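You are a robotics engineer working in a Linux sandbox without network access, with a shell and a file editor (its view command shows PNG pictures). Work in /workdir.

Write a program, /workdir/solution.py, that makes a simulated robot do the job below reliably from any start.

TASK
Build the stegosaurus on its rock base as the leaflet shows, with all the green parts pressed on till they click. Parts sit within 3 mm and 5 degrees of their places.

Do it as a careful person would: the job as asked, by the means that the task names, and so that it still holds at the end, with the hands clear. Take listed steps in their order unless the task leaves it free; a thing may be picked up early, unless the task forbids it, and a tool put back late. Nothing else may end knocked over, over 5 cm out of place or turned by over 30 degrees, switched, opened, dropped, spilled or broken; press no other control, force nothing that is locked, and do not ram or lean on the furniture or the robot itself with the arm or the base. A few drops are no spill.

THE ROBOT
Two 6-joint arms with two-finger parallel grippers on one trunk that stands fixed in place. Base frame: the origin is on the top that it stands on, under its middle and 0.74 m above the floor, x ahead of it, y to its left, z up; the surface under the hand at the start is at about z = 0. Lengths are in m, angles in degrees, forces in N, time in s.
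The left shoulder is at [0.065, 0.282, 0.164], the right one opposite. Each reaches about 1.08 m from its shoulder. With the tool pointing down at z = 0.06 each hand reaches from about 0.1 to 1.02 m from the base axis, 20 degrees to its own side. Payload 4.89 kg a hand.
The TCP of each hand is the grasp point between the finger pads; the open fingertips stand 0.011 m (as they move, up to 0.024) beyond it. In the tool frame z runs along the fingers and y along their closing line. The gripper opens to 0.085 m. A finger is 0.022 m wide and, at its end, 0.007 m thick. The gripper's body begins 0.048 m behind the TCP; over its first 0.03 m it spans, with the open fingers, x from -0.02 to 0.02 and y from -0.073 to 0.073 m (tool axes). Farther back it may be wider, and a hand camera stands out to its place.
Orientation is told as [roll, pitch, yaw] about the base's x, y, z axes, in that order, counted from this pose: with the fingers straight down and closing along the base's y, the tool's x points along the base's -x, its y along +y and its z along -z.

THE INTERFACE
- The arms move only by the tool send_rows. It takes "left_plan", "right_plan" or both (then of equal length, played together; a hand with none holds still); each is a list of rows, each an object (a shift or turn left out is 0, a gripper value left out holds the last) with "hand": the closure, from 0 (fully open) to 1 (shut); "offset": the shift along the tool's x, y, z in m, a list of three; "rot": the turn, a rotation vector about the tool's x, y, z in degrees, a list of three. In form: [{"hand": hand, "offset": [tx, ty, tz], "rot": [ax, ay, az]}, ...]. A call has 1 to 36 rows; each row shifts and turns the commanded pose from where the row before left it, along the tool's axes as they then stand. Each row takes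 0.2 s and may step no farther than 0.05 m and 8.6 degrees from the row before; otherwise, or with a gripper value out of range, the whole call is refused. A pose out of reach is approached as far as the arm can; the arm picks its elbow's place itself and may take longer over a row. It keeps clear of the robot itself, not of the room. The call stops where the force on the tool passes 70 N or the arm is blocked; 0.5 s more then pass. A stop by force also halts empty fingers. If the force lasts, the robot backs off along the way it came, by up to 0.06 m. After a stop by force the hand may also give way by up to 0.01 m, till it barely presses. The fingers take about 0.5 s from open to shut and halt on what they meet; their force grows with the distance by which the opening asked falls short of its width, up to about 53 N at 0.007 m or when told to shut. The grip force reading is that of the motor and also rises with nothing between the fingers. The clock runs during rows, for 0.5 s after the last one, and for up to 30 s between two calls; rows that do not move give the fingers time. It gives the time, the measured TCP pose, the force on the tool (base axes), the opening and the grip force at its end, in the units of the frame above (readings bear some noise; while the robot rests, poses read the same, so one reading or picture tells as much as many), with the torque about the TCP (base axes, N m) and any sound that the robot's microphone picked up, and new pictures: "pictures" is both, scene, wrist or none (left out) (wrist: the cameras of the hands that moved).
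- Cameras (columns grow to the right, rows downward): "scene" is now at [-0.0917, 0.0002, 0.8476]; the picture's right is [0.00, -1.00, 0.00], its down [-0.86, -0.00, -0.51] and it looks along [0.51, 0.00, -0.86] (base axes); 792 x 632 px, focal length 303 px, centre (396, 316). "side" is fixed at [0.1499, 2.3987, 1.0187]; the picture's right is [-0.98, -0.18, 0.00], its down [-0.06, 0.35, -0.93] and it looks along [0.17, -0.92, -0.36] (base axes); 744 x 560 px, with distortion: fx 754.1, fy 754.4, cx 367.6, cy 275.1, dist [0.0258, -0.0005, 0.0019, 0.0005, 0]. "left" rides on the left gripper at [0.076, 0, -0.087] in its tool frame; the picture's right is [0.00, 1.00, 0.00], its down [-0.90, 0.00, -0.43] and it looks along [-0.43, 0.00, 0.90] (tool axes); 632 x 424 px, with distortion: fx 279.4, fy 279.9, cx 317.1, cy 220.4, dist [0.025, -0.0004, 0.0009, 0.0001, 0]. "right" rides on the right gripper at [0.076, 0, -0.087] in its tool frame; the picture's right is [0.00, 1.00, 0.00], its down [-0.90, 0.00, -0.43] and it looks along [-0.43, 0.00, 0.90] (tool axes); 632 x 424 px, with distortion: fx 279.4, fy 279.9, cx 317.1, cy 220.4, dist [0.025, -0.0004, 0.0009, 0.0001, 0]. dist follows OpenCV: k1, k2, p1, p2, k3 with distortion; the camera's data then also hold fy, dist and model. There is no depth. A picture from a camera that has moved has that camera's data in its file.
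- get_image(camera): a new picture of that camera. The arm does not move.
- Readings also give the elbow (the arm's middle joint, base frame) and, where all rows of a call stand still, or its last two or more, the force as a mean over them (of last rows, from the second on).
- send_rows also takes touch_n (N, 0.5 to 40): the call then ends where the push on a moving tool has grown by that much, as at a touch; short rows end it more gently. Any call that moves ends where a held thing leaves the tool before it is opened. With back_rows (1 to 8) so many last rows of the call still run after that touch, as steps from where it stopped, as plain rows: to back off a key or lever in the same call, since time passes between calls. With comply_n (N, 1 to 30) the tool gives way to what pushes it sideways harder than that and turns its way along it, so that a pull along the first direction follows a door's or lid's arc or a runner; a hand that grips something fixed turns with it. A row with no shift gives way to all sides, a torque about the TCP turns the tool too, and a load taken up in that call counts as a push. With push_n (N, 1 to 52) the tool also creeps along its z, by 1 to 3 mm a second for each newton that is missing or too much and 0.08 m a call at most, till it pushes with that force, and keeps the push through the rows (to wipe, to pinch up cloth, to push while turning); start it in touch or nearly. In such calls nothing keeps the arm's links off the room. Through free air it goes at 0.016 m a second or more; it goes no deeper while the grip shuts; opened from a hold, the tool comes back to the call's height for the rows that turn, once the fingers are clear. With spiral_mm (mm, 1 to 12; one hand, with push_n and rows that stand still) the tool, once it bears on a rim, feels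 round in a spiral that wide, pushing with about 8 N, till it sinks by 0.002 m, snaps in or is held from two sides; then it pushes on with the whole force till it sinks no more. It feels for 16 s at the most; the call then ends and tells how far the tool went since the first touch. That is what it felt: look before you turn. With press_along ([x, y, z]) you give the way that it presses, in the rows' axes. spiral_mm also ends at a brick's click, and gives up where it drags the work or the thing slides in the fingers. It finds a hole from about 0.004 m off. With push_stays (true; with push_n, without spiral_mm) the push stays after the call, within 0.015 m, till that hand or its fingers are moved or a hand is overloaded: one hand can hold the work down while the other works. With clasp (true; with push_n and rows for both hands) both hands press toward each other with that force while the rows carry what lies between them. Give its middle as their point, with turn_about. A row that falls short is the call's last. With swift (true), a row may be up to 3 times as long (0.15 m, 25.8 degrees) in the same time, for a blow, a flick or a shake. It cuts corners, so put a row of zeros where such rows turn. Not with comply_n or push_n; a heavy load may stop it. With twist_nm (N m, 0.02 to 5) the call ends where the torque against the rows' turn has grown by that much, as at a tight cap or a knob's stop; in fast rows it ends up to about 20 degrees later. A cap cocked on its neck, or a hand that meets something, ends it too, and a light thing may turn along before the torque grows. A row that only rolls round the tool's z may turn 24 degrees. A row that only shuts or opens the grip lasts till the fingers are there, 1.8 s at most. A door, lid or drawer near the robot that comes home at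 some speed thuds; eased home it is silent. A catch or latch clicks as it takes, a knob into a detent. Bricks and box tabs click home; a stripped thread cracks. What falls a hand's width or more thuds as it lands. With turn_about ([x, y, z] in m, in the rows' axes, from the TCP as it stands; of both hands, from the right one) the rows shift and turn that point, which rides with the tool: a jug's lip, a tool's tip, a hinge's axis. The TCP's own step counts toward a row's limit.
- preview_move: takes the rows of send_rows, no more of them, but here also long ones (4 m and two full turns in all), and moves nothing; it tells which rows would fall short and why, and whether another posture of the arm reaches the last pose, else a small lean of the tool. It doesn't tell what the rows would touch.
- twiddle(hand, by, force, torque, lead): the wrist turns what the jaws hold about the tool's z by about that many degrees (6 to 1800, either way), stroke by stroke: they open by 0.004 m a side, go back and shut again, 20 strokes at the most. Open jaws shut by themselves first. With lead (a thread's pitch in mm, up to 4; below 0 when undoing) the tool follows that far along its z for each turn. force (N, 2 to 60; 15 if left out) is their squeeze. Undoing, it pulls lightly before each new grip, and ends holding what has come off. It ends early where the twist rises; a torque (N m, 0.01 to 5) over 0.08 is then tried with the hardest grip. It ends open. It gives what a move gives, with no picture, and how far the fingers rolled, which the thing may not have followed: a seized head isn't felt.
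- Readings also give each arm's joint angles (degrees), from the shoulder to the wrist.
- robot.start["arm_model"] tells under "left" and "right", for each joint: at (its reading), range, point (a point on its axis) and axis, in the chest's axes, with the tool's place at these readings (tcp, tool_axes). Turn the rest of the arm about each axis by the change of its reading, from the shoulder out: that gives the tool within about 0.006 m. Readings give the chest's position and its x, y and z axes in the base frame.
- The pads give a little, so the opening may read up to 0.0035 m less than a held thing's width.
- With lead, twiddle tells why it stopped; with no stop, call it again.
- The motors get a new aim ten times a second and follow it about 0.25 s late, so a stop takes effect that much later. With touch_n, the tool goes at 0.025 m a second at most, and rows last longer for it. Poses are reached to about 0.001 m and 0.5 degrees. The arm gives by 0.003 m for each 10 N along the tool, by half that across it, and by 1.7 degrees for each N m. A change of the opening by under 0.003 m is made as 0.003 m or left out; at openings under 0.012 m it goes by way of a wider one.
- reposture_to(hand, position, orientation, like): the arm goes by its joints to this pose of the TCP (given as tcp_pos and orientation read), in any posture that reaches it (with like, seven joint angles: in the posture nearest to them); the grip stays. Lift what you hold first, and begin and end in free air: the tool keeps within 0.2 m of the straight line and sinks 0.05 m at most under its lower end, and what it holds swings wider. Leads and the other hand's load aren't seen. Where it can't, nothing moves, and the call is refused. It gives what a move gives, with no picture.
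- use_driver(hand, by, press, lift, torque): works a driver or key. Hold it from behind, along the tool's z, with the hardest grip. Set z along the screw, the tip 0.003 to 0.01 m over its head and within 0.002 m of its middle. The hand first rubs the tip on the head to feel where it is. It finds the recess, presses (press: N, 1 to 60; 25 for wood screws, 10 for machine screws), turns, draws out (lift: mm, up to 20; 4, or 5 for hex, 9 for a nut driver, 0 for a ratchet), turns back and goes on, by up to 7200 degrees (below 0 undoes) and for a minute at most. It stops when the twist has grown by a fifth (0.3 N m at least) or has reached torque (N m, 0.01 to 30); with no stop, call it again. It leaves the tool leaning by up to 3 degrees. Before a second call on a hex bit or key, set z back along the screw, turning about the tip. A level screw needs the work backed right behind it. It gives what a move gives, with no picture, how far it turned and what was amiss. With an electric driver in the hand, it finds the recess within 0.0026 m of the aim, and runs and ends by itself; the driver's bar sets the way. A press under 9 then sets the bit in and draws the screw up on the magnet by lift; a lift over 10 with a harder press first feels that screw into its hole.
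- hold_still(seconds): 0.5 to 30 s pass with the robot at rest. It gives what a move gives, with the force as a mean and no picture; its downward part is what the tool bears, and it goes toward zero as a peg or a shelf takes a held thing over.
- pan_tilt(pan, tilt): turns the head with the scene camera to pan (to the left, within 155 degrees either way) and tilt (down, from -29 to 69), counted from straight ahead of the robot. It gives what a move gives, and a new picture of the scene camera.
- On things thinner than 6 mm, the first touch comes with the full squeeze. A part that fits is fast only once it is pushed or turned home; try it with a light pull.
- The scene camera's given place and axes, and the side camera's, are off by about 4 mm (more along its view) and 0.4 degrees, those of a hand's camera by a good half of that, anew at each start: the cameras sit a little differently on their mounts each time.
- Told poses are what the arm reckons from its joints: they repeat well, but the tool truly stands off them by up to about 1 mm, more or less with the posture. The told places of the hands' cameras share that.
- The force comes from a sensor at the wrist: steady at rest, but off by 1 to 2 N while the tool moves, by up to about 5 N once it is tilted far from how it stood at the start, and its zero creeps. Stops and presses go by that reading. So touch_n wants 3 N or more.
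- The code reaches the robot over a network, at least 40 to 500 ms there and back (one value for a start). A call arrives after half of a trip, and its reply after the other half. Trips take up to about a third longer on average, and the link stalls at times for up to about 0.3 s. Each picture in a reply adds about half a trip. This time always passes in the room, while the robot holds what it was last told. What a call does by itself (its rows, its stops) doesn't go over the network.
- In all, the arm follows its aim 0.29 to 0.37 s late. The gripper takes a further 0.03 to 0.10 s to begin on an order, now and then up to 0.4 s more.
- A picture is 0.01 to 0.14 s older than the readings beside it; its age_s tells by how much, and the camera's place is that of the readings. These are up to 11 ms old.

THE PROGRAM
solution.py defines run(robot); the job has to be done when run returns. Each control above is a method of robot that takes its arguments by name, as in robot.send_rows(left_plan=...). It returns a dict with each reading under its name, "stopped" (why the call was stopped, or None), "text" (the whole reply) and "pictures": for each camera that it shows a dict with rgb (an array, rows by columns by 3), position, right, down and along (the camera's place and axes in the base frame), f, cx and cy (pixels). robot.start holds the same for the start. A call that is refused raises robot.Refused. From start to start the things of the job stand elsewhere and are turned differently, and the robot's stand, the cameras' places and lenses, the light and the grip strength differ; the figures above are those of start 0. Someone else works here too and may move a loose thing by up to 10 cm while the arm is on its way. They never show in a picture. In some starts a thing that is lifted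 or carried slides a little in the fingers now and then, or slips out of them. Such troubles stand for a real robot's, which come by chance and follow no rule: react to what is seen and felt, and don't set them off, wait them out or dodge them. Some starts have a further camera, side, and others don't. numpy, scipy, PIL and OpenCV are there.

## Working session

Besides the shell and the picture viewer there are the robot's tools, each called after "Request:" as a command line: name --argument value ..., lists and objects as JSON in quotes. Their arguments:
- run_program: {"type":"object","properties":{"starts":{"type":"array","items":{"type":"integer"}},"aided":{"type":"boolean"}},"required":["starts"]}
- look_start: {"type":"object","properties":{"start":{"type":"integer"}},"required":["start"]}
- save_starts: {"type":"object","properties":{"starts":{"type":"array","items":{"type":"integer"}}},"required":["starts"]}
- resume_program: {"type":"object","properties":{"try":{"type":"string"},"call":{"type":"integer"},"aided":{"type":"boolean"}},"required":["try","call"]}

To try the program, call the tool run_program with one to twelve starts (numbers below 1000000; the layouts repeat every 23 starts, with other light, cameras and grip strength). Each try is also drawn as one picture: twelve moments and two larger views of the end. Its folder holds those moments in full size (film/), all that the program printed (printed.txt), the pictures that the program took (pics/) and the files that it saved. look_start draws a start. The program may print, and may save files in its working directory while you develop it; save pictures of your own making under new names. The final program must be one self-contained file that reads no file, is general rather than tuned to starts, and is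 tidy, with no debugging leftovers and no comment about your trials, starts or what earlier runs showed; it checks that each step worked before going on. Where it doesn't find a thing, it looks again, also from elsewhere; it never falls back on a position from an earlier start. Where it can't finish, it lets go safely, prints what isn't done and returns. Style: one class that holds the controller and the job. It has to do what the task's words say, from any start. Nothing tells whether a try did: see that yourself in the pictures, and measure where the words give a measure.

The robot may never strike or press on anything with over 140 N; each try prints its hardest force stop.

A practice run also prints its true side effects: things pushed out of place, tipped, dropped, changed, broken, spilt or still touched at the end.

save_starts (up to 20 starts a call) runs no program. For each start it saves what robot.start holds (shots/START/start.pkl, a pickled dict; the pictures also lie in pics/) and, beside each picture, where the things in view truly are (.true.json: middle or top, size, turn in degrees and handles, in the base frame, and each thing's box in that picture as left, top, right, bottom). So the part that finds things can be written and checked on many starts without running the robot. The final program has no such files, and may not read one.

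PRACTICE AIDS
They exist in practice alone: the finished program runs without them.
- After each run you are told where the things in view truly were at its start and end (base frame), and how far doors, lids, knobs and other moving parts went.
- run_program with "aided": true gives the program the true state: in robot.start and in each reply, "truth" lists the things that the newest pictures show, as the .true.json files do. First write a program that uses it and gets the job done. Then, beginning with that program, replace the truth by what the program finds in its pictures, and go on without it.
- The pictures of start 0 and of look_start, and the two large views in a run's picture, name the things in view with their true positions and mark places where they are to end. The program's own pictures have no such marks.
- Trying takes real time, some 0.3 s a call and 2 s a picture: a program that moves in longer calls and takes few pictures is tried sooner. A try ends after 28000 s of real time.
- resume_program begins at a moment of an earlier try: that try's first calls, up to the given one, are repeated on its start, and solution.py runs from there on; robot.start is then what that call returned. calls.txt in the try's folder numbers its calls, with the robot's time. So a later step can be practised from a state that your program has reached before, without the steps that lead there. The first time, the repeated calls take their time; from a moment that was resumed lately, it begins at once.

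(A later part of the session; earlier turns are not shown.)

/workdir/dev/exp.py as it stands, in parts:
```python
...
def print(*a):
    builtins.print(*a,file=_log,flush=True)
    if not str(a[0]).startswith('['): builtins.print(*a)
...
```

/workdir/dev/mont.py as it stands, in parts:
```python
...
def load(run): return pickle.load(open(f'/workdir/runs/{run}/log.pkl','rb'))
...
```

```bash
cd /workdir; sed -n 1330,1790p dev/core.py
```

```text
            self.stray = None
            raise RuntimeError(f"the stray {part.kind} is not to be seen")
        part.view = max(best.views, key=lambda view: self.agreement(part, view))

    def is_clear(self, model, pose, gap, *more):
        """Whether a shape at a pose keeps a gap to the things around it."""
        near = sorted((norm(middle(thing) - apply(pose, model.middle)) - KIT[thing.kind].radius, index, thing)
                      for index, thing in enumerate([*self.things(), self.leaflet, *more]))
        return all(gap_between(model, pose, KIT[thing.kind], thing.pose) > gap
                   for distance, _, thing in near if distance < model.radius + gap)

    def taking_grips(self, kind, tool, width):
        """The grasps, relative to a part, with which the other hand can take it from a tool that holds it."""
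        grasps = [frame(z=rise) @ self.grasp(Record(kind=kind, pose=np.eye(4)), lean) @ frame(yaw=flip)
                  for rise, lean, flip in product((0, 5), (0, 20, -20, 35, -35), (0, 180))]
        taker, giver = hand_shape(KIT[kind].grip.width + 10), hand_shape(width + 8)
        return [grasp for grasp in grasps
                if grasp[:3, 2] @ tool[:3, 2] > -0.45 and gap_between(taker, grasp, giver, tool) > 3]

    def untried(self, tool, distance):
        """Whether the hand has not yet pinched or set down the stray part at about this pose."""
        return all(norm((tool - other)[:3, 2:] @ (30, 1)) > distance for other in self.tried)

    def choose_pinch(self, hand, part):
        """A pinch from which the part can be stood up, else one to hand it over, else any that moves it."""
        self.park(OTHER[hand], wide=True)
        options = sorted(pinches(part), key=lambda option: -option[0])
        for suits in (can_stand, lambda *hold: self.taking_grips(part.kind, *hold), None):
            for _, tool, width in options:
                opened, model = tool @ frame(z=reach(width) - reach(width + 8)), hand_shape(width + 8)
                if (apply(opened, model.corners)[:, 2].min() > -0.5 and self.untried(tool, 5)
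                        and (suits is None or suits(inv(part.pose) @ tool, width))
                        and self.is_clear(model, opened, 0, part)
                        and self.can_go(hand, tool @ frame(z=-50), tool)):
                    return hand, tool, width
        return None

    def hand_over(self, giver, grasps):
        """Passes the held part to the other hand, the two tools leaning towards each other."""
        taker, part = OTHER[giver], self.held[giver]
        width, hold = KIT[part.kind].grip.width, inv(part.pose)
        spots = [spot for spot in self.free_spots(giver) if abs(spot[1]) < 200][:24:4]
        for z, (x, y), swivel, grasp in product((100, 160, 220), spots, (0, 30, -30), grasps):
            up, left = -unit(hold[:3, 2] + grasp[:3, 2]), SIDE[giver] * unit(grasp[:3, 2] - hold[:3, 2])
            axes = frame(*KIT[part.kind].middle)
            axes[:3, :3] = np.c_[np.cross(left, up), left, up]
            place = frame(x, y, z, yaw=swivel) @ inv(axes)
            goals = {giver: place @ hold, taker: place @ grasp}
            if (all(self.is_clear(WRIST, goal @ frame(z=back), 10) for goal in goals.values() for back in (0, -70))
                    and self.is_clear(KIT[part.kind], place, 10)
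                    and all(self.can_go(hand, goal @ frame(z=-70), goal) for hand, goal in goals.items())):
                break
        else:
            raise RuntimeError(f"the hands cannot meet to pass the {part.kind}")
        self.move(giver, *self.route(giver, goals[giver]))
        offered = Record(kind=part.kind, pose=self.tool(giver) @ part.pose)
        view = self.look(taker, *self.route(taker, offered.pose @ grasp @ frame(z=-70)), opening=width + 10)
        if self.fit(offered, [view], OFFERED) > 0.45:
            part.pose = inv(self.tool(giver)) @ offered.pose
        grasp = self.tool(giver) @ part.pose @ grasp
        self.move(taker, grasp @ frame(z=-50))
        self.close_on(taker, part.kind, grasp, width)
        part.pose, part.width = inv(self.tool(taker)) @ self.tool(giver) @ part.pose, self.opening(taker)
        self.held[giver], self.held[taker] = None, part
        self.grip(giver, self.opening(giver) + 8)
        self.move(giver, self.tool(giver) @ frame(z=-70), stride=12)
        self.park(giver, wide=True)

    def free_spots(self, hand):
        """Places on the table, first those that are roomy, far from its edge and handy for a hand's part."""
        spots = np.array(list(product(range(350, 591, 30), range(-420, 421, 30))))
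        free = np.minimum(80, 0.6 * (650 - spots[:, 0]))
        for thing in [*self.things(), *self.planned(STEPS), self.leaflet]:
            sides = ConvexHull(apply(thing.pose, KIT[thing.kind].corners)[:, :2]).equations
            free = np.minimum(free, (spots @ sides[:, :2].T + sides[:, 2]).max(1))
        ends = self.tool(hand)[:2, 3], (450, SIDE[HAND[self.held[hand].kind]] * 150)
        return spots[np.argsort(0.06 * sum(norm(spots - end, axis=1) for end in ends) - free)]

    def free_place(self, hand, outward=-np.inf):
        """The tool's pose for putting its part on the table, upright if the grip allows it."""
        part, width = self.held[hand], round(self.opening(hand))
        model, user = KIT[part.kind], HAND[part.kind]
        stance = np.eye(4) if can_stand(inv(part.pose), width) else DOWN @ part.pose
        stance = frame(*-apply(stance, model.middle)[:2], -apply(stance, model.corners)[:, 2].min()) @ stance
        for (x, y), yaw in product(self.free_spots(hand), (90, -90, 0, 180)):
            place = frame(x, y, yaw=yaw) @ stance
            goal = place @ inv(part.pose)
            if (SIDE[hand] * y > outward and self.untried(goal, 40) and self.hand_for((x, y), user) == user
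                    and self.room(user, frame(x, y, 30) @ DOWN) > 5
                    and self.is_clear(model, place, 15) and self.is_clear(hand_shape(width + 10), goal, 10)
                    and self.can_go(hand, frame(z=25) @ goal, frame(z=-12) @ goal)):
                return goal
        self.tried = []
        raise RuntimeError(f"there is no free spot for the {part.kind}")

    def set_down(self, hand):
        """Puts the held part on a free spot of the table; on another one if it meets something there."""
        for _ in range(3):
            goal = self.free_place(hand)
            self.tried.append(goal)
            self.move(hand, *self.route(hand, frame(z=25) @ goal))
            self.move(hand, frame(z=-12) @ goal, stride=3, touch_n=4)
            if (self.tool(hand) - goal)[2, 3] < 13:
                break
        self.push(hand, 1, 1.4)
        self.lose(hand)
        self.grip(hand, self.opening(hand) + 10)
        self.move(hand, self.tool(hand) @ frame(z=-45), stride=12)

    def ready_to_take(self, hand, part):
        """Whether a part stands upright where the hand has seen it and can take it."""
        if part.pose[2, 2] < 0.998 or part.view.hand != hand:
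            return False
        part.pose = upright(part.pose)
        self.line_up(part)
        grasp = self.grasp(part, 0)
        return (self.is_clear(hand_shape(KIT[part.kind].grip.width + 9), grasp, 0.5)
                and self.choose_grasp(hand, part) is not None)

    def stand_up(self, hand):
        """Sees to it that the stray part stands upright where the hand can take it."""
        for _ in range(5):
            self.find_stray(hand)
            part = self.stray
            if self.ready_to_take(hand, part):
                return
            choice = self.choose_pinch(part.view.hand, part) or self.choose_pinch(OTHER[part.view.hand], part)
            if choice is None:
                self.tried = []
                raise RuntimeError(f"the fingers cannot get at the {part.kind}")
            worker, tool, width = choice
            self.tried.append(tool)
            self.move(worker, *self.route(worker, tool @ frame(z=-50)), opening=width + 8)
            self.pick_up(worker, part, tool, width)
            hold = inv(part.pose)
            grasps = [] if can_stand(hold, width) else self.taking_grips(part.kind, hold, width)
            if grasps:
                self.hand_over(worker, grasps)
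                worker = OTHER[worker]
            self.set_down(worker)
        raise RuntimeError(f"the {self.stray.kind} will not stand")

    # ------------------------------------------------------------ holding the model

    def give_aid(self, hand, aid):
        """Has the hand hold the model as a step needs it, or wait aside."""
        if self.aid[hand] != aid:
            self.withdraw(hand)
        if aid is None:
            self.park(hand)
        elif self.aid[hand] is None:
            self.park(OTHER[hand])
            (self.hold_head if aid == "head" else self.hold_down)(hand, aid)

    def approach_model(self, hand, name, pose, opening):
        """Brings the hand to a pose relative to a part of the model, and measures that part from there."""
        for _ in range(3):
            view = self.look(hand, *self.route(hand, self.built[name].pose @ pose), opening=opening)
            if self.measure_model(name, [view]):
                return upright(self.built[name].pose)
            self.find_model(hand)
        raise RuntimeError(f"the {name} is not to be seen on the model")

    def hold_down(self, hand, force):
        side = SIDE[hand]
        spot = frame(side * 40, 0, 31, pitch=side * 15) @ frame(z=reach(0) + 4, yaw=90 + 90 * side) @ DOWN
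        back = self.approach_model(hand, "back", frame(z=45) @ spot, 0)
        self.aid[hand] = force
        self.move(hand, back @ spot, stride=15)
        self.push(hand, 8, 2)
        if abs((self.tool(hand) - back @ spot)[2, 3] + 5) > 4:
            raise RuntimeError("the fingers missed the model's back")
        self.push(hand, force, 1.6, push_stays=True)

    def hold_head(self, hand, aid):
        neck = self.approach_model(hand, "neck", frame(-73, 0, 70) @ frame(pitch=-20) @ DOWN, 45)
        head = neck @ inv(PLACES["neck"]) @ PLACES["head"]
        for lean in (50, 45, 40, 35, 30):
            flatter = head @ head_grip(lean + 4)
            if self.room(hand, flatter @ frame(z=-55)) > 5 and self.reaches(hand, flatter @ frame(z=-55), flatter):
                break
        grip = head @ head_grip(lean)
        self.aid[hand] = aid
        self.move(hand, grip @ frame(z=-55))
        self.move(hand, grip, stride=10, touch_n=5)
        self.grip(hand, 0)
        if abs(self.opening(hand) - KIT["head"].grip.width) > 4:
            raise RuntimeError("the fingers missed the model's head")

    def withdraw(self, hand):
        if self.aid[hand] == "head":
            self.grip(hand, 45)
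            self.move(hand, self.tool(hand) @ frame(z=-60), stride=15)
        elif self.aid[hand]:
            self.move(hand, frame(z=55) @ self.tool(hand), stride=6)
        self.aid[hand] = None

    # ------------------------------------------------------------ fitting a part

    def measure_load(self, hand, views, doubtful):
        """Finds how the part sits in the fingers, where it may have slid."""
        part = self.held[hand]
        gripped = part.pose
        share, fitted = self.fit(part, views, IN_HAND), part.pose
        # Too little of a thin part shows between the fingers to search widely without cause.
        if share < 0.6 and (doubtful or from_table(part.kind) or self.opening(hand) < part.width - 0.55):
            guesses = [frame(x, 0, z + 15, pitch=pitch) @ frame(z=-15) @ gripped
                       for pitch, x, z in product((0, 12, -12, 24, -24), (0, 6, -6), (0, 6, -4, 12))]
            if self.fit_best(part, views, SLID, guesses, enough=0.75) < max(0.6, share + 0.15):
                part.pose = fitted

    def aim(self, step, doubtful):
        """Measures the held part and its seat from both sides; returns the seat's pose."""
        hand, part, parent = step.hand, self.held[step.hand], self.built[step.parent]
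        for _ in range(3):
            seat = upright(parent.pose @ step.seat)
            spots = [seat @ frame(y=side * 40) @ inv(part.pose) for side in (1, -1)]
            spots.sort(key=lambda spot: norm((spot - self.tool(hand))[:2, 3]))
            lift = frame(z=self.flying_height(hand, *spots) - spots[0][2, 3])
            views = [self.look(hand, *self.route(hand, lift @ spots[0])), self.look(hand, lift @ spots[1])]
            self.measure_load(hand, views, doubtful)
            if self.measure_model(step.parent, views):
                seat = upright(parent.pose @ step.seat)
                self.move(hand, lift @ seat @ inv(part.pose))
                return seat
            if self.aid[OTHER[hand]] is None:
                self.find_model(hand)
        raise RuntimeError(f"the {step.parent} is not to be seen on the model")

    def gap(self, hand, seat):
        """How high the held part stands over its seat."""
        return (self.tool(hand) @ self.held[hand].pose - seat)[2, 3]

    def rock(self, hand):
        """Presses the held part down while rocking it a little about each axis."""
        rows = [{"rot": (1.3 * sign * axis).tolist()} for axis in np.eye(3)[::-1] for sign in 2 * (1, 0, -1, -1, 0, 1)]
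        self.send(hand, rows, push_n=18, press_along=(-self.tool(hand)[2, :3]).tolist(),
                  turn_about=(self.held[hand].pose[:3, 3] / 1000).tolist())

    def work_on(self, hand, seat, touch, spiral):
        """Works a green part down its peg as far as its catch; returns whether it got there."""
        if touch <= NEARLY_HOME:
            if not self.clicked:
                self.push(hand, 26, 2)
            return True
        for attempt in range(4):
            self.rock(hand)
            if self.clicked or self.gap(hand, seat) <= NEARLY_HOME:
                return True
            on_rim = attempt == 0 and self.gap(hand, seat) > touch - 1.5
            if on_rim and not self.push(hand, 8, 0.6, spiral_mm=spiral):
                break
        return self.gap(hand, seat) < touch - 2.5

    def feel_in(self, hand, seat, touch, spiral, depth):
        """Feels a part with no catch into its seat; returns whether it went in."""
        if NEARLY_HOME < touch < depth - NEARLY_HOME:
            self.push(hand, 9, 1.6)
        if self.gap(hand, seat) > NEARLY_HOME and not self.push(hand, 8, 0.6, spiral_mm=spiral):
            return False
        if self.gap(hand, seat) > 2.5:
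            self.push(hand, 9, 1.6)
        return self.gap(hand, seat) < max(depth - 4, touch - depth + 2.5)

    def insert(self, hand, seat, depth, spiral):
        """Lowers the held part onto its seat and feels it in; returns whether it went in."""
        part = self.held[hand]
        self.move(hand, frame(z=depth + 2.5) @ seat @ inv(part.pose), stride=12, still=1, touch_n=5)
        self.push(hand, 6, 0.4 * depth + 0.4)
        touch = self.gap(hand, seat)
        if touch < -4:
            raise RuntimeError(f"the {part.kind} met no seat")
        if KIT[part.kind].colour == "green":
            fitted = self.work_on(hand, seat, touch, spiral)
        else:
            fitted = self.feel_in(hand, seat, touch, spiral, depth)
        if not fitted and touch > depth + 1.5:
            part.pose = frame(z=touch - depth) @ part.pose
        return fitted

    def press_home(self, step, shift):
        """Presses a green part from above with shut fingers until it clicks."""
        hand, part, model = step.hand, self.built[step.name], KIT[step.kind]
        height = model.corners[:, 2].max() + reach(0)
        top = part.pose @ frame(model.grip.x + shift, 0, height, yaw=-model.grip.turn) @ DOWN
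        self.move(hand, *self.route(hand, frame(z=15) @ top))
        self.move(hand, opening=0, still=3)
        self.move(hand, frame(z=8) @ top)
        self.push(hand, 8, 2.4)
        if -4 < (self.tool(hand) - top)[2, 3] < 7:
            for force in (30, 40, 51):
                if not self.clicked:
                    self.push(hand, force, 1.8)
        self.push(hand, 1, 1.6)

    def inspect(self, step, height=3.0):
        """Looks whether a part sits on its seat, or no more than some height over it."""
        hand, part, parent = step.hand, self.built[step.name], self.built[step.parent]
        self.rise(hand, self.flying_height(hand, self.tool(hand), self.tool(hand)) - self.tool(hand)[2, 3])
        above = self.tool(hand)
        for side in (1, -1):
            view = self.look(hand, frame(*parent.pose[:3, 1] * side * 40) @ above)
            if self.measure_model(step.parent, [view]):
                share = self.fit(part, [view], ON_MODEL)
                error = unframe(inv(parent.pose @ step.seat) @ part.pose)
                self.follow(parent)
                if share > 0.4 and norm(error[:3] / (3, 3, height)) < 1 and norm(error[3:]) < 5:
                    return True
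        return False

    def note_built(self, step, part):
        self.built[step.name], part.place = part, PLACES[step.name]
        part.pose = upright(self.built[step.parent].pose @ step.seat)

    def attach(self, step):
        """Puts the held part into its seat and lets go of it."""
        hand, part = step.hand, self.held[step.hand]
        self.clicked = False
        for spiral in (3, 5):
            fitted = self.insert(hand, self.aim(step, spiral > 3), step.depth, spiral)
            self.push(hand, 1, 1.4)
            if fitted:
                self.held[hand] = None
                self.note_built(step, part)
                self.grip(hand, KIT[step.kind].grip.width + 9)
                return
            self.rise(hand, step.depth + 8)
        raise RuntimeError(f"the {step.name} does not go in")

    def secure(self, step):
        """Presses a part home if it has to click, and checks that it sits on its seat."""
        green = KIT[step.kind].colour == "green"
        for shift in (0, 4, -4):
            if green and not self.clicked:
                self.press_home(step, shift)
            seated = self.inspect(step)
            if seated and (self.clicked or not green):
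                return
        if not seated:
            raise RuntimeError(f"the {step.name} is not on its seat")
        self.silent.append(step.name)

    def stayed_in_seat(self, step):
        """Looks whether the stray part is in its seat after all, and if so notes it as built."""
        hand, part, last = step.hand, self.stray, self.stray.pose
        if norm((self.built[step.parent].pose @ step.seat - last)[:3, 3]) > 30:
            return False
        self.note_built(step, part)
        above = self.grasp(part, 0)
        above[2, 3] = self.flying_height(hand, above, above)
        self.move(hand, *self.route(hand, above), opening=KIT[part.kind].grip.width + 9)
        if self.inspect(step, 5.0 if KIT[part.kind].colour == "green" else 3.0):
            self.stray = None
            return True
        self.built.pop(step.name).pose = last
        return False

    # ------------------------------------------------------------ the whole job

    def stand_down(self):
        """Frees both hands and takes them out of the way."""
        for hand in SIDE:
            self.withdraw(hand)
        for hand in sorted(SIDE, key=lambda hand: (bool(self.held[hand]), -SIDE[hand] * self.tool(hand)[1, 3])):
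            self.rise(hand, 20)
            if self.held[hand]:
                self.set_down(hand)
            self.park(hand, wide=True)

    def walled_in(self, part):
        """Whether the model, as it will stand when a part's turn comes, would keep the hand from it."""
        turn = max(index for index, each in enumerate(STEPS) if each.kind == part.kind)
        self.line_up(part)
        return way_down(self.grasp(part, 0), KIT[part.kind].grip.width + 14, self.planned(STEPS[:turn])) < 3

    def put_aside(self, hand):
        self.stand_up(hand)
        self.take(hand, self.stray.kind)
        self.set_down(hand)
        self.aside.append(self.stray)
        self.stray = None

    def clear_rack(self, hand):
        """Stands those of the rack's parts on the table that the tail would overhang."""
        if self.stray:
            self.put_aside(hand)
        for shift in {place[0, 3] for place in RACK_SLOTS
                      if self.walled_in(Record(kind="pink plate", pose=self.rack.pose @ place))}:
            self.stand_down()
            self.view_rack(hand, shift)
            for part in [part for part in self.loose if not from_table(part.kind) and self.walled_in(part)]:
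                self.make_stray(part)
                self.put_aside(hand)

    def do(self, step):
        if self.stray and not self.stayed_in_seat(step):
            self.stand_up(step.hand)
            self.take(step.hand, step.kind)
        self.withdraw(step.hand)
        self.give_aid(OTHER[step.hand], step.aid)
        if step.name not in self.built:
            if not self.held[step.hand]:
                self.take(step.hand, step.kind)
            self.attach(step)
        self.secure(step)

    def persist(self, name, action, *arguments):
        """Carries out an action; after trouble, frees the hands and tries again."""
        self.tried = []
        for attempt in range(12):
            try:
                if attempt or self.stray:
                    self.stand_down()
                    self.make_room()
                return action(*arguments)
            except RuntimeError as trouble:
                print(f"{name}, attempt {attempt + 1}: {trouble}")
                self.stray = self.built.pop(name, self.stray)
        raise RuntimeError(f"no attempt worked for the {name}")

    def tidy(self):
        """Takes the hands clear and sees that the leaflet stands where it stood."""
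        self.stand_down()
        self.find_leaflet()
        for _ in range(3):
            error = unframe(inv(self.leaflet.home) @ self.leaflet.pose)
            if norm(error[:2]) < 20 and abs(error[5]) < 6:
                return
            self.slide_leaflet(self.leaflet.home)

    def build(self):
        self.prepare()
        for each in STEPS:
            if each.kind == "tail":
                self.persist("room for the tail", self.clear_rack, each.hand)
            self.make_stray(next((part for part in self.aside if part.kind == each.kind), None))
            self.persist(each.name, self.do, each)

    def run(self):
        for task in (self.build, self.tidy):
            try:
                task()
            except (RuntimeError, self.robot.Refused) as trouble:
                print(f"Stopped: {trouble}")
        missing = [each.name for each in STEPS if each.name not in self.built]
        for fault, names in (("Not fitted", missing), ("Not heard to click", self.silent)):
            if names:
                print(f"{fault}: {', '.join(names)}")
        if not missing + self.silent:
            print("The stegosaurus is built.")


def run(robot):
    Builder(robot).run()
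```

```bash
cd /workdir; cat dev/tail.py; cat dev/exp_rec.py; cat dev/exp_whole.py; cat dev/off.py; cat /tmp/ed.py; cat dev/show.sh dev/show.py; cat dev/mk.sh; cat /tmp/t_all.py
```

```text
import pickle, time, warnings
np.set_printoptions(suppress=True,precision=2,linewidth=170)
class Rec:
    def __init__(s,r,n=0): s._r=r; s.n=n; s.start=r.start; s.Refused=r.Refused
    def __getattr__(s,k):
        f=getattr(s._r,k)
        def g(**a):
            s.n+=1; return f(**a)
        return g
class Dev(Builder):
    quiet=0; seat=np.eye(4)
    def say(s,*a): print('[%d %.0f]'%(s.robot.n,s.reply['time']),*a)
    def fit(s,thing,views,spread,radii=(5,3,2),calibrate=False):
        p0=thing.pose; r=super().fit(thing,views,spread,radii,calibrate)
        if not s.quiet and spread[0]!=.5 and spread[3]<8: s.say('  fit',thing.kind,'held' if thing is s.held[views[0].hand] else 'agree' if spread[0]==.3 else '','%.2f'%r,unframe(thing.pose),'d',unframe(inv(p0)@thing.pose),unframe(s.mount_error[views[0].hand]) if calibrate else '')
        return r
    def fit_best(s,thing,views,spread,*a,**k):
        q=s.quiet; s.quiet=1; p0=thing.pose; r=super().fit_best(thing,views,spread,*a,**k); s.quiet=q
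        if not q: s.say('  best',thing.kind,'held' if thing is s.held[views[0].hand] else '','%.2f'%r,unframe(thing.pose),'d',unframe(inv(p0)@thing.pose))
        return r
    def take_stock(s,v):
        s.quiet=1; super().take_stock(v); s.quiet=0
        s.say('  stock','; '.join('%s %s %.2f r%d'%(t.kind,unframe(t.pose)[[0,1,5]].round(),t.share,t.range) for t in s.loose))
    def send(s,hand,rows,**o):
        try: return super().send(hand,rows,**o)
        finally:
            extra=[l for l in s.reply['text'].split('\n') if not l.startswith(('stops so far','left_','right_','time','chest','head pan','left joints','right joints'))]
            if extra: s.say('  TEXT',hand,' | '.join(extra))
    def push(s,hand,force,seconds,**o):
        r=super().push(hand,force,seconds,**o)
        d=unframe(inv(s.seat)@s.tool(hand)@s.held[hand].pose) if s.held[hand] else unframe(s.tool(hand)@DOWN)
        s.say('  ','spiral' if 'spiral_mm' in o else 'push',hand,force,d,'F',s.reply[hand+'_wrist_force'],'open %.1f'%s.opening(hand)); return r
    def insert(s,hand,seat,*a): s.seat=seat; return super().insert(hand,seat,*a)
    def choose_grasp(s,*a):
        r=super().choose_grasp(*a); s.say('  grasp',r,r and 'gap %.1f'%s.clearance(s.grasp(a[1],r[0]),r[1],a[1])); return r
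    def rock(s,hand):
        super().rock(hand); s.say('  ','rock',hand,18,unframe(inv(s.seat)@s.tool(hand)@s.held[hand].pose),'F',s.reply[hand+'_wrist_force'],'open %.1f'%s.opening(hand))
    def put_aside(s,h): s.say('  ASIDE',s.stray.kind,unframe(s.stray.pose)); super().put_aside(h)
    def choose_pinch(s,hand,part):
        r=super().choose_pinch(hand,part); s.say('  PINCH',hand,unframe(part.pose),*(['tool',unframe(r[1]@DOWN),r[2],'hold',unframe(inv(part.pose)@r[1]@DOWN)] if r else ['NONE'])); return r
    def fit_stray(s,v,spot):
        s.quiet=1; r=super().fit_stray(v,spot); s.quiet=0; s.say('  STRAY',s.stray.kind,spot,'%.2f'%r,unframe(s.stray.pose),v[0].hand,'mid',middle(s.stray)); return r
    def hand_over(s,*a): s.say('  HANDOVER'); super().hand_over(*a); s.say('  handed')
    def set_down(s,h): s.say('  SETDOWN',h); super().set_down(h); s.say('  set',unframe(s.stray.pose))
    def stand_up(s,h): s.save('stand_%d'%s.robot.n); s.say('  STANDUP'); super().stand_up(h)
    def close_on(s,h,kind,g,w):
        try: super().close_on(h,kind,g,w)
        finally: s.say('  closed',h,'w',w,'open %.1f'%s.opening(h),'off',unframe(inv(g)@s.tool(h)))
    def slide_leaflet(s,g): s.say('SLIDE',unframe(s.leaflet.pose),unframe(g)); super().slide_leaflet(g)
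    def view_of(s,name):
        v=super().view_of(name)
        pickle.dump(({k:x for k,x in s.reply.items() if k!='pictures'},s.reply['pictures'][name]),open('v%03d_%s.pkl'%(s.robot.n,name),'wb'))
        return v
    def persist(s,name,*a):
        s.save(name); s.say('=====',name); super().persist(name,*a)
    def save(s,name):
        d={k:v for k,v in vars(s).items() if k not in('robot','reply')}; d['start']={k:v for k,v in s.start.items() if k!='pictures'}
        pickle.dump((d,s.robot.n),open(name.replace(' ','_')+'.pkl','wb'))
    @classmethod
    def resume(c,robot,f):
        s=c.__new__(c); d,n=pickle.load(open('/workdir/runs/'+f+'.pkl','rb')); s.aside=[]; s.tried=[]; vars(s).update(d); s.robot=Rec(robot,n); s.reply=robot.start; return s
import builtins
_log=open('log.txt','w')
def print(*a):
    builtins.print(*a,file=_log,flush=True)
    if not str(a[0]).startswith('['): builtins.print(*a)
class Drop(Dev):
    """opens the fingers somewhere along a carry"""
    left=None; chance=.4; last=None
    def pick_up(s,h,*a):
        s.left=None; super().pick_up(h,*a)
        again=s.last==len(s.built)
        if s.rng.random()<(.15 if again else s.chance): s.left=s.rng.uniform(20,480); s.last=len(s.built)
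    def send(s,hand,rows,**o):
        p=s.held[hand]
        if p is not None and s.left is not None and not (set(o)-{'pictures'}):
            for k,r in enumerate(rows):
                s.left-=1000*norm(r.get('offset',[0]))
                if s.left<0:
                    s.left=None
                    rows=[dict(x) for x in rows[:k+3]]; rows[max(0,k-1)]['hand']=1-(p.width+8)/STROKE
                    s.held[hand]=None; super().send(hand,rows); s.held[hand]=p; s.lose(hand)
                    s.say('DROP',p.kind,middle(p)); s.grip(hand,p.width+9)
                    raise RuntimeError('forced drop')
        return super().send(hand,rows,**o)
    def attach(s,st):
        try: super().attach(st)
        finally: s.left=None
def run(robot):
    t=time.time(); b=Drop(Rec(robot)); k=int(robot.start['left_tcp_pos'][0]*1e4+robot.start['pictures']['left']['rgb'].sum()%1000); b.rng=np.random.default_rng(k)
    b.run(); print('real %.0f s'%(time.time()-t))
import builtins
_log=open('log.txt','w')
def print(*a):
    builtins.print(*a,file=_log,flush=True)
    if not str(a[0]).startswith('['): builtins.print(*a)
def run(robot):
    t=time.time(); b=Dev(Rec(robot)); b.run(); print('real %.0f s'%(time.time()-t))
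# offline helpers
import sys,json,pickle,time; sys.path.insert(0,'/workdir/dev'); sys.path.insert(0,'/workdir')
from core import *
from mont import grid
np.set_printoptions(suppress=True,precision=2,linewidth=170)
def pic(run,n):
    j=json.load(open(f'/workdir/runs/{run}/pics/{n}.json'));j['rgb']=cv2.imread(f'/workdir/runs/{run}/pics/{n}.png')[...,::-1];return j
def state(f):
    b=Builder.__new__(Builder);b.aside=[];b.tried=[];vars(b).update(pickle.load(open(f'/workdir/runs/{f}.pkl','rb'))[0]);return b
def view(b,h,P,opening=85):
    u=unframe(camera_pose(P)@inv(b.mount[h])@DOWN);b.reply={'pictures':{h:P},h+'_opening':opening/1000,h+'_tcp_pos':u[:3]/1000,h+'_orientation':u[3:]};return b.view_of(h)
def draw(b,v,thing,size=420,gamma=.7):
    pose=v.tool@thing.pose if thing is b.held[v.hand] else thing.pose;m=KIT[thing.kind]
    ix=visible_edges(v,thing.kind,pose,b.blockers(v,thing,pose))[0];al=pixels(v,apply(pose,m.corners));al=np.clip(al,0,[632,424])
    c=(al.min(0)+al.max(0))/2;z=min(7,size/(np.ptp(al,axis=0).max()+16));A=np.array([[z,0,size/2-z*c[0]],[0,z,size/2-z*c[1]]])
    im=cv2.warpAffine(((np.clip(v.image[...,::-1],0,255)/255.)**gamma*255).astype(np.uint8),A,(size,size),flags=cv2.INTER_CUBIC)
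    if len(ix):
        at=pixels(v,apply(pose,m.points[ix]));along=unit(pixels(v,apply(pose,m.points[ix]+.1*m.along[ix]))-at);q,n,w=find_edges(v,at,along,2);r=((at-q)*n).sum(1)
        for p,r,w in zip(at,r,w): cv2.circle(im,tuple(((A@[*p,1])*16).astype(int)),16,(255,0,0) if w<.15 else (255,255,255) if abs(r)<.6 else (0,0,255),-1,cv2.LINE_AA,4)
    return im
def rv(b,run,n,h=None):
    import glob
    f=glob.glob('/workdir/runs/%s/v%03d_%s.pkl'%(run,n,h or '*'))[0];h=f.split('_')[-1][:-4]
    r,P=pickle.load(open(f,'rb'));r['pictures']={h:P};b.reply=r;return b.view_of(h)
p='/workdir/dev/core.py'; s=open(p).read()
def rep(a,b,n=1):
    global s
    assert s.count(a)==n,(s.count(a),a)
    s=s.replace(a,b)
def between(a,b,new):
    global s
    i=s.index(a); j=s.index(b,i); s=s[:i]+new+s[j:]
def save(): open(p,'w').write(s)
# usage: show.sh run [from-pattern]
awk -v p="$2" 'p==""||$0~p{f=1} f' /workdir/runs/$1/log.txt | grep -v "STATE${3:+\|$3}" | sed 's/ M \[.*\]//; s/; the commanded pose.*//; s/  */ /g' | cut -c1-190
import warnings; warnings.simplefilter('ignore')
def ext(w): return np.interp(w,[0,.008,.017,.034,.042,.051,.068,.085],[.024,.0243,.0241,.0233,.022,.0207,.0168,.0108])
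def Rz(a): return Rot.from_euler('z',a,degrees=True).as_matrix()
def run(robot):
    c=C(robot); import builtins,sys
    out=open('moves.txt','w'); real=sys.stdout; sys.stdout=out
    def say(h): print('   ',c.last[h+'_opening'],c.last[h+'_grasp_force'],c.last[h+'_wrist_force'],[l for l in c.last['text'].split('\n') if 'sound' in l or 'hear' in l],file=real)
    def grip(h,v): c.last=robot.send_rows(**{h+'_plan':[{'hand':v}]})
    def show(h,name,x,y,yaw,w,tip,dist,deep,under=True):
        o='left' if h=='right' else 'right'; sg=1 if h=='right' else -1
        print(name,file=real)
        c.go(o,[0.45,0.4*sg,0.42],ori(0,0,0))
        c.go(h,[0.5,-0.3*sg,0.3],ori(0,0,0)); c.go(h,[0.5,-0.3*sg,0.2],ori(0,0,yaw),hand=1-min(w+0.018,0.085)/0.085);c.go(h,[x,y,0.12],ori(0,0,yaw))
        c.pic(h,name+'_pre')
        z=tip+ext(w)
        c.go(h,[x,y,z+0.03],ori(0,0,yaw)); c.go(h,[x,y,z],ori(0,0,yaw),step=0.01); grip(h,1); say(h); c.pic(h,name+'_held0')
        c.go(h,[x,y,z+0.03],ori(0,0,yaw),step=0.01)
        c.go(h,[x,y,0.12],ori(0,0,yaw));c.go(h,[0.5,-0.3*sg,0.3],ori(0,0,yaw));c.pic(h,name+'_held1')
        P=np.array([0.52,0.1*sg,0.4])
        c.go(h,[0.52,-0.1*sg,0.4],ori(0,0,0))
        def obs(R,tilt):
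            t=P+R[:,2]*deep
            Ro=ori(0,25+tilt,65*sg)
            d=Ro@np.array([-0.22,0,0.975])
            cam=t-dist*d
            c.go(o,cam-Ro@np.array([0.076,0,-0.087]),Ro,pic=name)
        Rh=ori(0,-90,65*sg)
        c.go(h,P,Rh)
        for roll in (0,45,90,135):
            R=Rh@Rz(roll*sg); c.go(h,P,R)
            if roll==0: obs(R,0)
            else: c.pic(o,name)
        if under:
            p,Ro=c.pose(o); c.go(o,p+[0.03,0.07*sg,0.03],Ro)
            for roll in (90,0):
                R=ori(0,-110,65*sg)@Rz(roll*sg); c.go(h,P,R); 
                if roll==90: obs(R,40)
                else: c.pic(o,name)
        p,Ro=c.pose(o); c.go(o,p+[0.0,0.1*sg,0.03],Ro)
        c.go(o,[0.45,0.4*sg,0.42],ori(0,0,0))
        c.go(h,[0.52,-0.1*sg,0.4],ori(0,0,0))
        c.go(h,[0.5,-0.3*sg,0.2],ori(0,0,yaw));c.pic(h,name+'_held2'); c.go(h,[x,y,0.12],ori(0,0,yaw)); c.go(h,[x,y,z+0.02],ori(0,0,yaw)); c.go(h,[x,y,z+0.015],ori(0,0,yaw)); c.go(h,[x,y,z],ori(0,0,yaw),step=0.004,touch_n=5); say(h)
        grip(h,1-min(w+0.018,0.085)/0.085); c.go(h,[x,y,0.12],ori(0,0,yaw));c.go(h,[0.5,-0.3*sg,0.3],ori(0,0,yaw),hand=0)
        c.save()
    show('right','thick',0.51,-0.467,90,0.02,0.02,0.085,0.03)
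    show('right','head',0.3125,-0.442,98,0.026,0.002,0.085,0.015)
    show('right','neck',0.256,-0.232,86,0.033,0.002,0.125,0.015)
    show('left','tail',0.423,0.16,88,0.033,0.002,0.16,0.015)
    show('left','red',0.563,0.315,100,0.005,0.036,0.085,0.035,False)
    show('left','orange',0.521,0.206,100,0.005,0.033,0.085,0.035,False)
    show('left','yellow',0.512,0.256,100,0.005,0.028,0.085,0.03,False)
    show('left','pink',0.504,0.305,100,0.005,0.025,0.085,0.03,False)
    show('left','spike',0.487,0.404,10,0.005,0.02,0.085,0.025,False)
    show('left','plaque',0.58,0.216,100,0.005,0.021,0.085,0.03,False)
    c.go('right',[0.5,-0.3,0.2],ori(0,0,0)); c.pic('right','x')
    t=[t for t in c.log[-1][3]['truth'] if t['name']=='model belly'][0]
    show('right','belly',t['centre'][0],t['centre'][1],t['yaw'],0.058,0.006,0.16,0.01)
    sys.stdout=real; out.close()
cd /workdir; cat dev/core.py dev/tail.py dev/exp.py > solution.py; python3 -c "import solution"
import sys; sys.path.insert(0,'/workdir/dev')
from off import *
import glob,re,os
for f in sorted(glob.glob('/workdir/runs/032_start*/log.txt')+glob.glob('/workdir/runs/028_start19/log.txt')):
    run=f.split('/')[-2]; st=None; seen=set()
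    for l in open(f):
        m=re.match(r'\[(\d+) \d+\]\s+STANDUP',l)
        if m: st='stand_'+m[1]
        m=re.match(r'\[(\d+) \d+\]\s+STRAY (.*?) \[(.*?)\] ([\d.]+) \[(.*?)\]',l)
        if m:
            n=int(m[1]); spot=np.array(m[3].split(),float); old=np.array(m[5].split(),float)
            key=(m[2],tuple((spot[:2]/20).round()))
            if key in seen: continue
            seen.add(key)
            ns=sorted(int(os.path.basename(g)[1:4]) for g in glob.glob('/workdir/runs/%s/v*.pkl'%run)); ns=[k for k in ns if k<=n][-3:]
            b=state(run+'/'+st); b.tried=[]; vs=[rv(b,run,k) for k in ns]; t=time.time(); b.refresh(vs); r=b.fit_stray(vs,spot)
            d=norm(middle(b.stray)-apply(frame(*old),KIT[m[2]].middle))
            print(run,n,m[2],'old',m[4],'new %.2f'%r,'moved %.1f'%d,unframe(b.stray.pose).round(0),'%.1fs'%(time.time()-t))
```

```bash
cd /workdir; grep -n -i "blocked\|leant\|leaflet" runs/033_start45/log.txt runs/033_start43/log.txt runs/032_start43/log.txt | cut -c1-330 | head -30; ls runs/033_start45 | head -50 | tr '\n' ' '; head -c 1500 runs/033_start45/calls.txt
```

```text
runs/033_start45/log.txt:122:[209 407]   TEXT left the left upper arm leant on something, up to 69 N | hardest press of base, trunk or arm so far: 79 N
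runs/033_start45/log.txt:123:second front leg, attempt 2: stopped in row 15 (left hand): the arm was blocked (upper arm on something outside); the commanded pose is now the measured one
runs/033_start45/log.txt:124:[210 409]   TEXT right the left upper arm leant on something, up to 7 N | hardest press of base, trunk or arm so far: 79 N
runs/033_start45/log.txt:125:[212 410]   TEXT right the left upper arm leant on something, up to 5 N | hardest press of base, trunk or arm so far: 79 N
runs/033_start45/log.txt:126:[213 411]   TEXT left the left upper arm leant on something, up to 9 N | hardest press of base, trunk or arm so far: 79 N
runs/033_start45/log.txt:333:[385 764]   TEXT right the right forearm leant on something, up to 11 N | hardest press of base, trunk or arm so far: 79 N
runs/033_start43/log.txt:52:[125 260]   TEXT left the left upper arm leant on something, up to 5 N
runs/033_start43/log.txt:641:[1463 2675]   TEXT right the right upper arm leant on something, up to 48 N | hardest press of base, trunk or arm so far: 48 N
runs/033_start43/log.txt:644:[1465 2677]   TEXT left the right upper arm leant on something, up to 49 N | hardest press of base, trunk or arm so far: 49 N
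runs/033_start43/log.txt:645:[1467 2678]   TEXT left the right upper arm leant on something, up to 50 N | hardest press of base, trunk or arm so far: 50 N
runs/033_start43/log.txt:646:[1468 2680]   TEXT right the right upper arm leant on something, up to 50 N | hardest press of base, trunk or arm so far: 50 N
runs/033_start43/log.txt:648:[1470 2682]   TEXT left the right upper arm leant on something, up to 33 N | hardest press of base, trunk or arm so far: 50 N
runs/033_start43/log.txt:649:[1472 2683]   TEXT left the right upper arm leant on something, up to 33 N | hardest press of base, trunk or arm so far: 50 N
runs/033_start43/log.txt:650:[1473 2684]   TEXT right the right upper arm leant on something, up to 36 N | hardest press of base, trunk or arm so far: 50 N
runs/033_start43/log.txt:652:[1475 2686]   TEXT left the right upper arm leant on something, up to 39 N | hardest press of base, trunk or arm so far: 50 N
runs/033_start43/log.txt:653:[1477 2688]   TEXT left the right upper arm leant on something, up to 39 N | hardest press of base, trunk or arm so far: 50 N
runs/033_start43/log.txt:654:[1478 2689]   TEXT right the right upper arm leant on something, up to 46 N | hardest press of base, trunk or arm so far: 50 N
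runs/033_start43/log.txt:656:[1480 2691]   TEXT left the right upper arm leant on something, up to 49 N | hardest press of base, trunk or arm so far: 50 N
runs/033_start43/log.txt:657:[1482 2692]   TEXT left the right upper arm leant on something, up to 49 N | hardest press of base, trunk or arm so far: 50 N
runs/033_start43/log.txt:658:[1483 2694]   TEXT right right hand out of reach, approached as far as the arm can: row 2 (row 2: the arm would meet the other arm; short by 0.01 m and 0.0 degrees) | the right upper arm leant on something, up to 55 N | hardest press of base, trunk or arm so far: 55 N
runs/033_start43/log.txt:660:[1484 2695]   TEXT left the right upper arm leant on something, up to 49 N | hardest press of base, trunk or arm so far: 55 N
runs/033_start43/log.txt:661:[1486 2697]   TEXT left the right upper arm leant on something, up to 48 N | hardest press of base, trunk or arm so far: 55 N
runs/033_start43/log.txt:662:[1487 2698]   TEXT right right hand out of reach, approached as far as the arm can: row 1 (row 1: the arm would meet the other arm; short by 0.009 m and 0.0 degrees) | the right upper arm leant on something, up to 47 N | hardest press of base, trunk or arm so far: 55 N
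runs/033_start43/log.txt:664:[1488 2699]   TEXT left the right upper arm leant on something, up to 47 N | hardest press of base, trunk or arm so far: 55 N
runs/033_start43/log.txt:665:[1490 2701]   TEXT left the right upper arm leant on something, up to 47 N | hardest press of base, trunk or arm so far: 55 N
runs/033_start43/log.txt:666:[1491 2702]   TEXT right right hand out of reach, approached as far as the arm can: row 1 (row 1: the arm would meet the other arm; short by 0.009 m and 0.0 degrees) | the right upper arm leant on something, up to 56 N | hardest press of base, trunk or arm so far: 56 N
runs/033_start43/log.txt:668:[1492 2703]   TEXT left the right upper arm leant on something, up to 52 N | hardest press of base, trunk or arm so far: 56 N
runs/033_start43/log.txt:669:[1494 2705]   TEXT left the right upper arm leant on something, up to 50 N | hardest press of base, trunk or arm so far: 56 N
runs/033_start43/log.txt:670:[1495 2706]   TEXT right right hand out of reach, approached as far as the arm can: row 1 (row 1: the arm would meet the other arm; short by 0.01 m and 0.0 degrees) | the right upper arm leant on something, up to 49 N | hardest press of base, trunk or arm so far: 56 N
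runs/033_start43/log.txt:672:[1496 2707]   TEXT left the right upper arm leant on something, up to 49 N | hardest press of base, trunk or arm so far: 56 N
back.pkl belly.pkl calls.txt film film.png first_front_leg.pkl first_hind_leg.pkl front_orange_plate.pkl head.pkl hind_orange_plate.pkl inner_spike.pkl log.txt neck.pkl outer_spike.pkl pics pink_neck_plate.pkl pink_tail_plate.pkl plaque.pkl printed.txt red_plate.pkl room_for_the_tail.pkl second_front_leg.pkl second_hind_leg.pkl solution.py stand_129.pkl stand_182.pkl stand_215.pkl stand_282.pkl stand_368.pkl stand_496.pkl stand_590.pkl stand_665.pkl stand_728.pkl stand_82.pkl stand_894.pkl tail.pkl v001_scene.pkl v003_left.pkl v005_right.pkl v007_right.pkl v023_scene.pkl v025_left.pkl v027_right.pkl v031_right.pkl v032_right.pkl v033_right.pkl v034_right.pkl v035_right.pkl v039_left.pkl v040_left.pkl 1 1.1 s send_rows
2 2.0 s preview_move
3 4.7 s send_rows
4 5.0 s preview_move
5 6.9 s send_rows
6 11.7 s preview_move
7 14.2 s send_rows
8 15.1 s preview_move
9 16.6 s send_rows
10 16.8 s preview_move
11 19.5 s send_rows
12 19.7 s preview_move
13 19.9 s preview_move
14 25.4 s send_rows
15 29.1 s send_rows
16 31.0 s send_rows
17 34.3 s send_rows
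18 36.9 s send_rows
19 37.1 s preview_move
20 39.9 s send_rows
21 40.1 s preview_move
22 44.2 s send_rows
23 45.3 s send_rows
24 46.1 s preview_move
25 48.0 s send_rows
26 48.3 s preview_move
27 50.2 s send_rows
28 50.8 s preview_move
29 52.3 s send_rows
30 52.5 s preview_move
31 56.6 s send_rows
32 60.3 s send_rows
33 63.9 s send_rows
34 67.5 s send_rows
35 70.6 s send_rows
36 71.1 s preview_move
37 75.8 s send_rows
38 76.0 s preview_move
39 79.7 s send_rows
40 83.2 s send_rows
41 86.9 s send_rows
42 90.5 s send_rows
43 93.7 s send_rows
44 94.2 s preview_move
45 99.7 s send_rows
46 100.6 s preview_move
47 100.8 s preview_move
48 104.5 s send_rows
49 105.8 s send_rows
50 107.6 s send_rows
51 109.1 s send_rows
52 110.6 s send_rows
53 110.8 s preview_move
54 113.9 s send_rows
55 115.8 s send_rows
56 117.0 s send_rows
57 120.3 s send_rows
58 124.8 s send_rows
59 128.3 s send_rows
60 130.6 s send_rows
61 132.1 s send_rows
62 134.0 s send_rows
63 135.5 s send_rows
64 135.8 s preview_move
65 139.3 s send_rows
66 139.5 s preview_move
67 142.0 s send_rows
68 143.5 s preview_move
69 145.2 s send_rows
70 146.4 s send_rows
71 148.6 s send_rows
72
```

```bash
cd /workdir; cat shots/22/pics/000_scene.true.json | python3 -c "
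import json,sys
d=json.load(sys.stdin)
for t in (d if isinstance(d,list) else d['things']): print(t)
" | cut -c1-260 | head -30; grep -n "^\[9[89][0-9] \|^\[10[0-2][0-9] " runs/033_start41/log.txt | cut -c1-200 | head -50
```

```text
{'name': 'rock base', 'centre': [0.452, -0.021, 0.011], 'size': [0.222, 0.12, 0.021], 'yaw': 108.0, 'tilt': 0, 'foot_top_z': [0.0, 0.021], 'box': [350, 349, 431, 402]}
{'name': 'model belly', 'centre': [0.516, -0.27, 0.016], 'size': [0.172, 0.058, 0.031], 'yaw': 97.0, 'tilt': 0, 'foot_top_z': [0.0, 0.031], 'box': [446, 338, 507, 363]}
{'name': 'red back plate', 'centre': [0.6, 0.323, 0.03], 'size': [0.036, 0.005, 0.049], 'yaw': 108.0, 'tilt': 0, 'foot_top_z': [0.005, 0.054], 'box': [265, 328, 278, 339]}
{'name': 'orange back plate', 'centre': [0.574, 0.209, 0.026], 'size': [0.03, 0.005, 0.042], 'yaw': 108.0, 'tilt': 0, 'foot_top_z': [0.005, 0.047], 'box': [305, 334, 315, 343]}
{'name': 'orange back plate', 'centre': [0.527, 0.352, 0.026], 'size': [0.03, 0.005, 0.042], 'yaw': 108.0, 'tilt': 0, 'foot_top_z': [0.005, 0.047], 'box': [252, 350, 263, 359]}
{'name': 'yellow back plate', 'centre': [0.615, 0.275, 0.023], 'size': [0.024, 0.005, 0.035], 'yaw': 108.0, 'tilt': 0, 'foot_top_z': [0.005, 0.04], 'box': [285, 326, 293, 333]}
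{'name': 'pink back plate', 'centre': [0.543, 0.304, 0.02], 'size': [0.019, 0.005, 0.03], 'yaw': 108.0, 'tilt': 0, 'foot_top_z': [0.005, 0.035], 'box': [272, 347, 279, 354]}
{'name': 'yellow back plate', 'centre': [0.558, 0.257, 0.023], 'size': [0.024, 0.005, 0.035], 'yaw': 108.0, 'tilt': 0, 'foot_top_z': [0.005, 0.04], 'box': [289, 341, 297, 349]}
{'name': 'pink back plate', 'centre': [0.584, 0.37, 0.02], 'size': [0.019, 0.005, 0.03], 'yaw': 108.0, 'tilt': 0, 'foot_top_z': [0.005, 0.035], 'box': [251, 337, 258, 343]}
{'name': 'tail spike', 'centre': [0.511, 0.399, 0.024], 'size': [0.005, 0.034, 0.037], 'yaw': 108.0, 'tilt': 0, 'foot_top_z': [0.005, 0.042]}
{'name': 'tail spike', 'centre': [0.568, 0.418, 0.024], 'size': [0.005, 0.034, 0.037], 'yaw': 108.0, 'tilt': 0, 'foot_top_z': [0.005, 0.042]}
{'name': 'title plaque', 'centre': [0.631, 0.228, 0.018], 'size': [0.052, 0.005, 0.025], 'yaw': 108.0, 'tilt': 0, 'foot_top_z': [0.005, 0.03], 'box': [297, 321, 315, 330]}
{'name': 'thin leg', 'centre': [0.634, -0.245, 0.022], 'size': [0.022, 0.017, 0.043], 'yaw': 103.0, 'tilt': 0, 'foot_top_z': [0.0, 0.043], 'box': [456, 312, 465, 324]}
{'name': 'thin leg', 'centre': [0.641, -0.359, 0.022], 'size': [0.022, 0.017, 0.043], 'yaw': 57.0, 'tilt': 0, 'foot_top_z': [0.0, 0.043], 'box': [491, 308, 501, 320]}
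{'name': 'thick leg', 'centre': [0.587, -0.303, 0.022], 'size': [0.034, 0.02, 0.043], 'yaw': 99.0, 'tilt': 0, 'foot_top_z': [0.0, 0.043], 'box': [477, 322, 489, 335]}
{'name': 'thick leg', 'centre': [0.541, -0.443, 0.022], 'size': [0.034, 0.02, 0.043], 'yaw': 78.0, 'tilt': 0, 'foot_top_z': [0.0, 0.043], 'box': [527, 331, 540, 345]}
440:[983 1650]   best neck  0.89 [ 458.42 -153.77   73.3     0.11    0.37  112.21] d [ 0.82 -2.51 -0.7   0.11  0.37 -0.08]
441:[990 1663]   fit red plate held 0.93 [   0.06   -0.2    38.34 -179.83   -0.5    -0.04] d [ 0.06  0.19  0.22  0.36  0.05 -0.29] 
442:[990 1663]   best back  0.89 [430.4  -87.63  73.85   0.04  -0.3  111.74] d [ 0.83  0.94 -0.15  0.04 -0.3  -0.47]
443:[993 1673]    push left 6 [ 0.14 -0.25  0.12 -0.13 -0.   -0.21] F [1.9, -0.5, 7.0] open 4.7
444:[994 1675]    push left 1 [ 0.1  -0.21  0.12  0.07 -0.   -0.21] F [1.1, -0.7, 0.7] open 4.7
445:[997 1680]   best back  0.78 [430.18 -87.5   75.11   0.12  -0.14 111.53] d [ 0.2   0.16  1.27  0.08  0.16 -0.21]
446:[997 1680]   fit red plate  0.94 [430.84 -87.6  101.1    0.01   0.   111.66] d [-0.34 -0.58  0.1   0.01  0.    0.14] 
447:[997 1680] ===== hind orange plate
448:[999 1686]   best rack  0.77 [516.78 268.34   0.72   0.65   0.29  90.73] d [-0.78 -0.06 -0.33  0.21 -0.07  0.09]
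449:[1001 1688]   best rack  0.81 [516.73 267.97   0.4    0.76   0.34  90.38] d [-0.37  0.05 -0.32  0.1   0.04 -0.35]
450:[1002 1688]   grasp (0, 19) gap 7.2
451:[1004 1693]   fit orange plate  0.69 [487.28 166.29   4.31  -0.75   0.06  89.04] d [-1.58 -0.52 -1.43 -0.01 -0.03  0.02] 
452:[1004 1693]   fit orange plate agree 0.74 [487.35 166.36   4.26  -0.74   0.08  89.22] d [ 0.07 -0.07 -0.05  0.01  0.01  0.18] 
453:[1007 1698]   closed left w 5 open 5.3 off [ 0.69 -0.01 -0.41  0.2   0.   -0.26]
454:[1010 1703]   TEXT left heard: thud, thud, thud, thud
455:[1010 1703] DROP orange plate [451.61 -37.47 184.01]
456:[1011 1704]   TEXT left heard: thud
458:[1019 1720]   STANDUP
459:[1026 1735]   best base  0.73 [429.78 -88.24  -1.46   0.6    0.24 112.03] d [-0.54  0.64 -1.46  0.6   0.24  0.5 ]
460:[1026 1735]   best rack  0.10 [522.58 271.01   0.23   0.76   0.31  92.64] d [ 3.   -5.87 -0.07 -0.01  0.01  2.26]
461:[1026 1735]   STRAY orange plate [451.61 -37.47 184.01] 0.24 [450.27 -40.48  13.99   0.02  -0.   122.42] left mid [450.27 -40.47  34.69]
```

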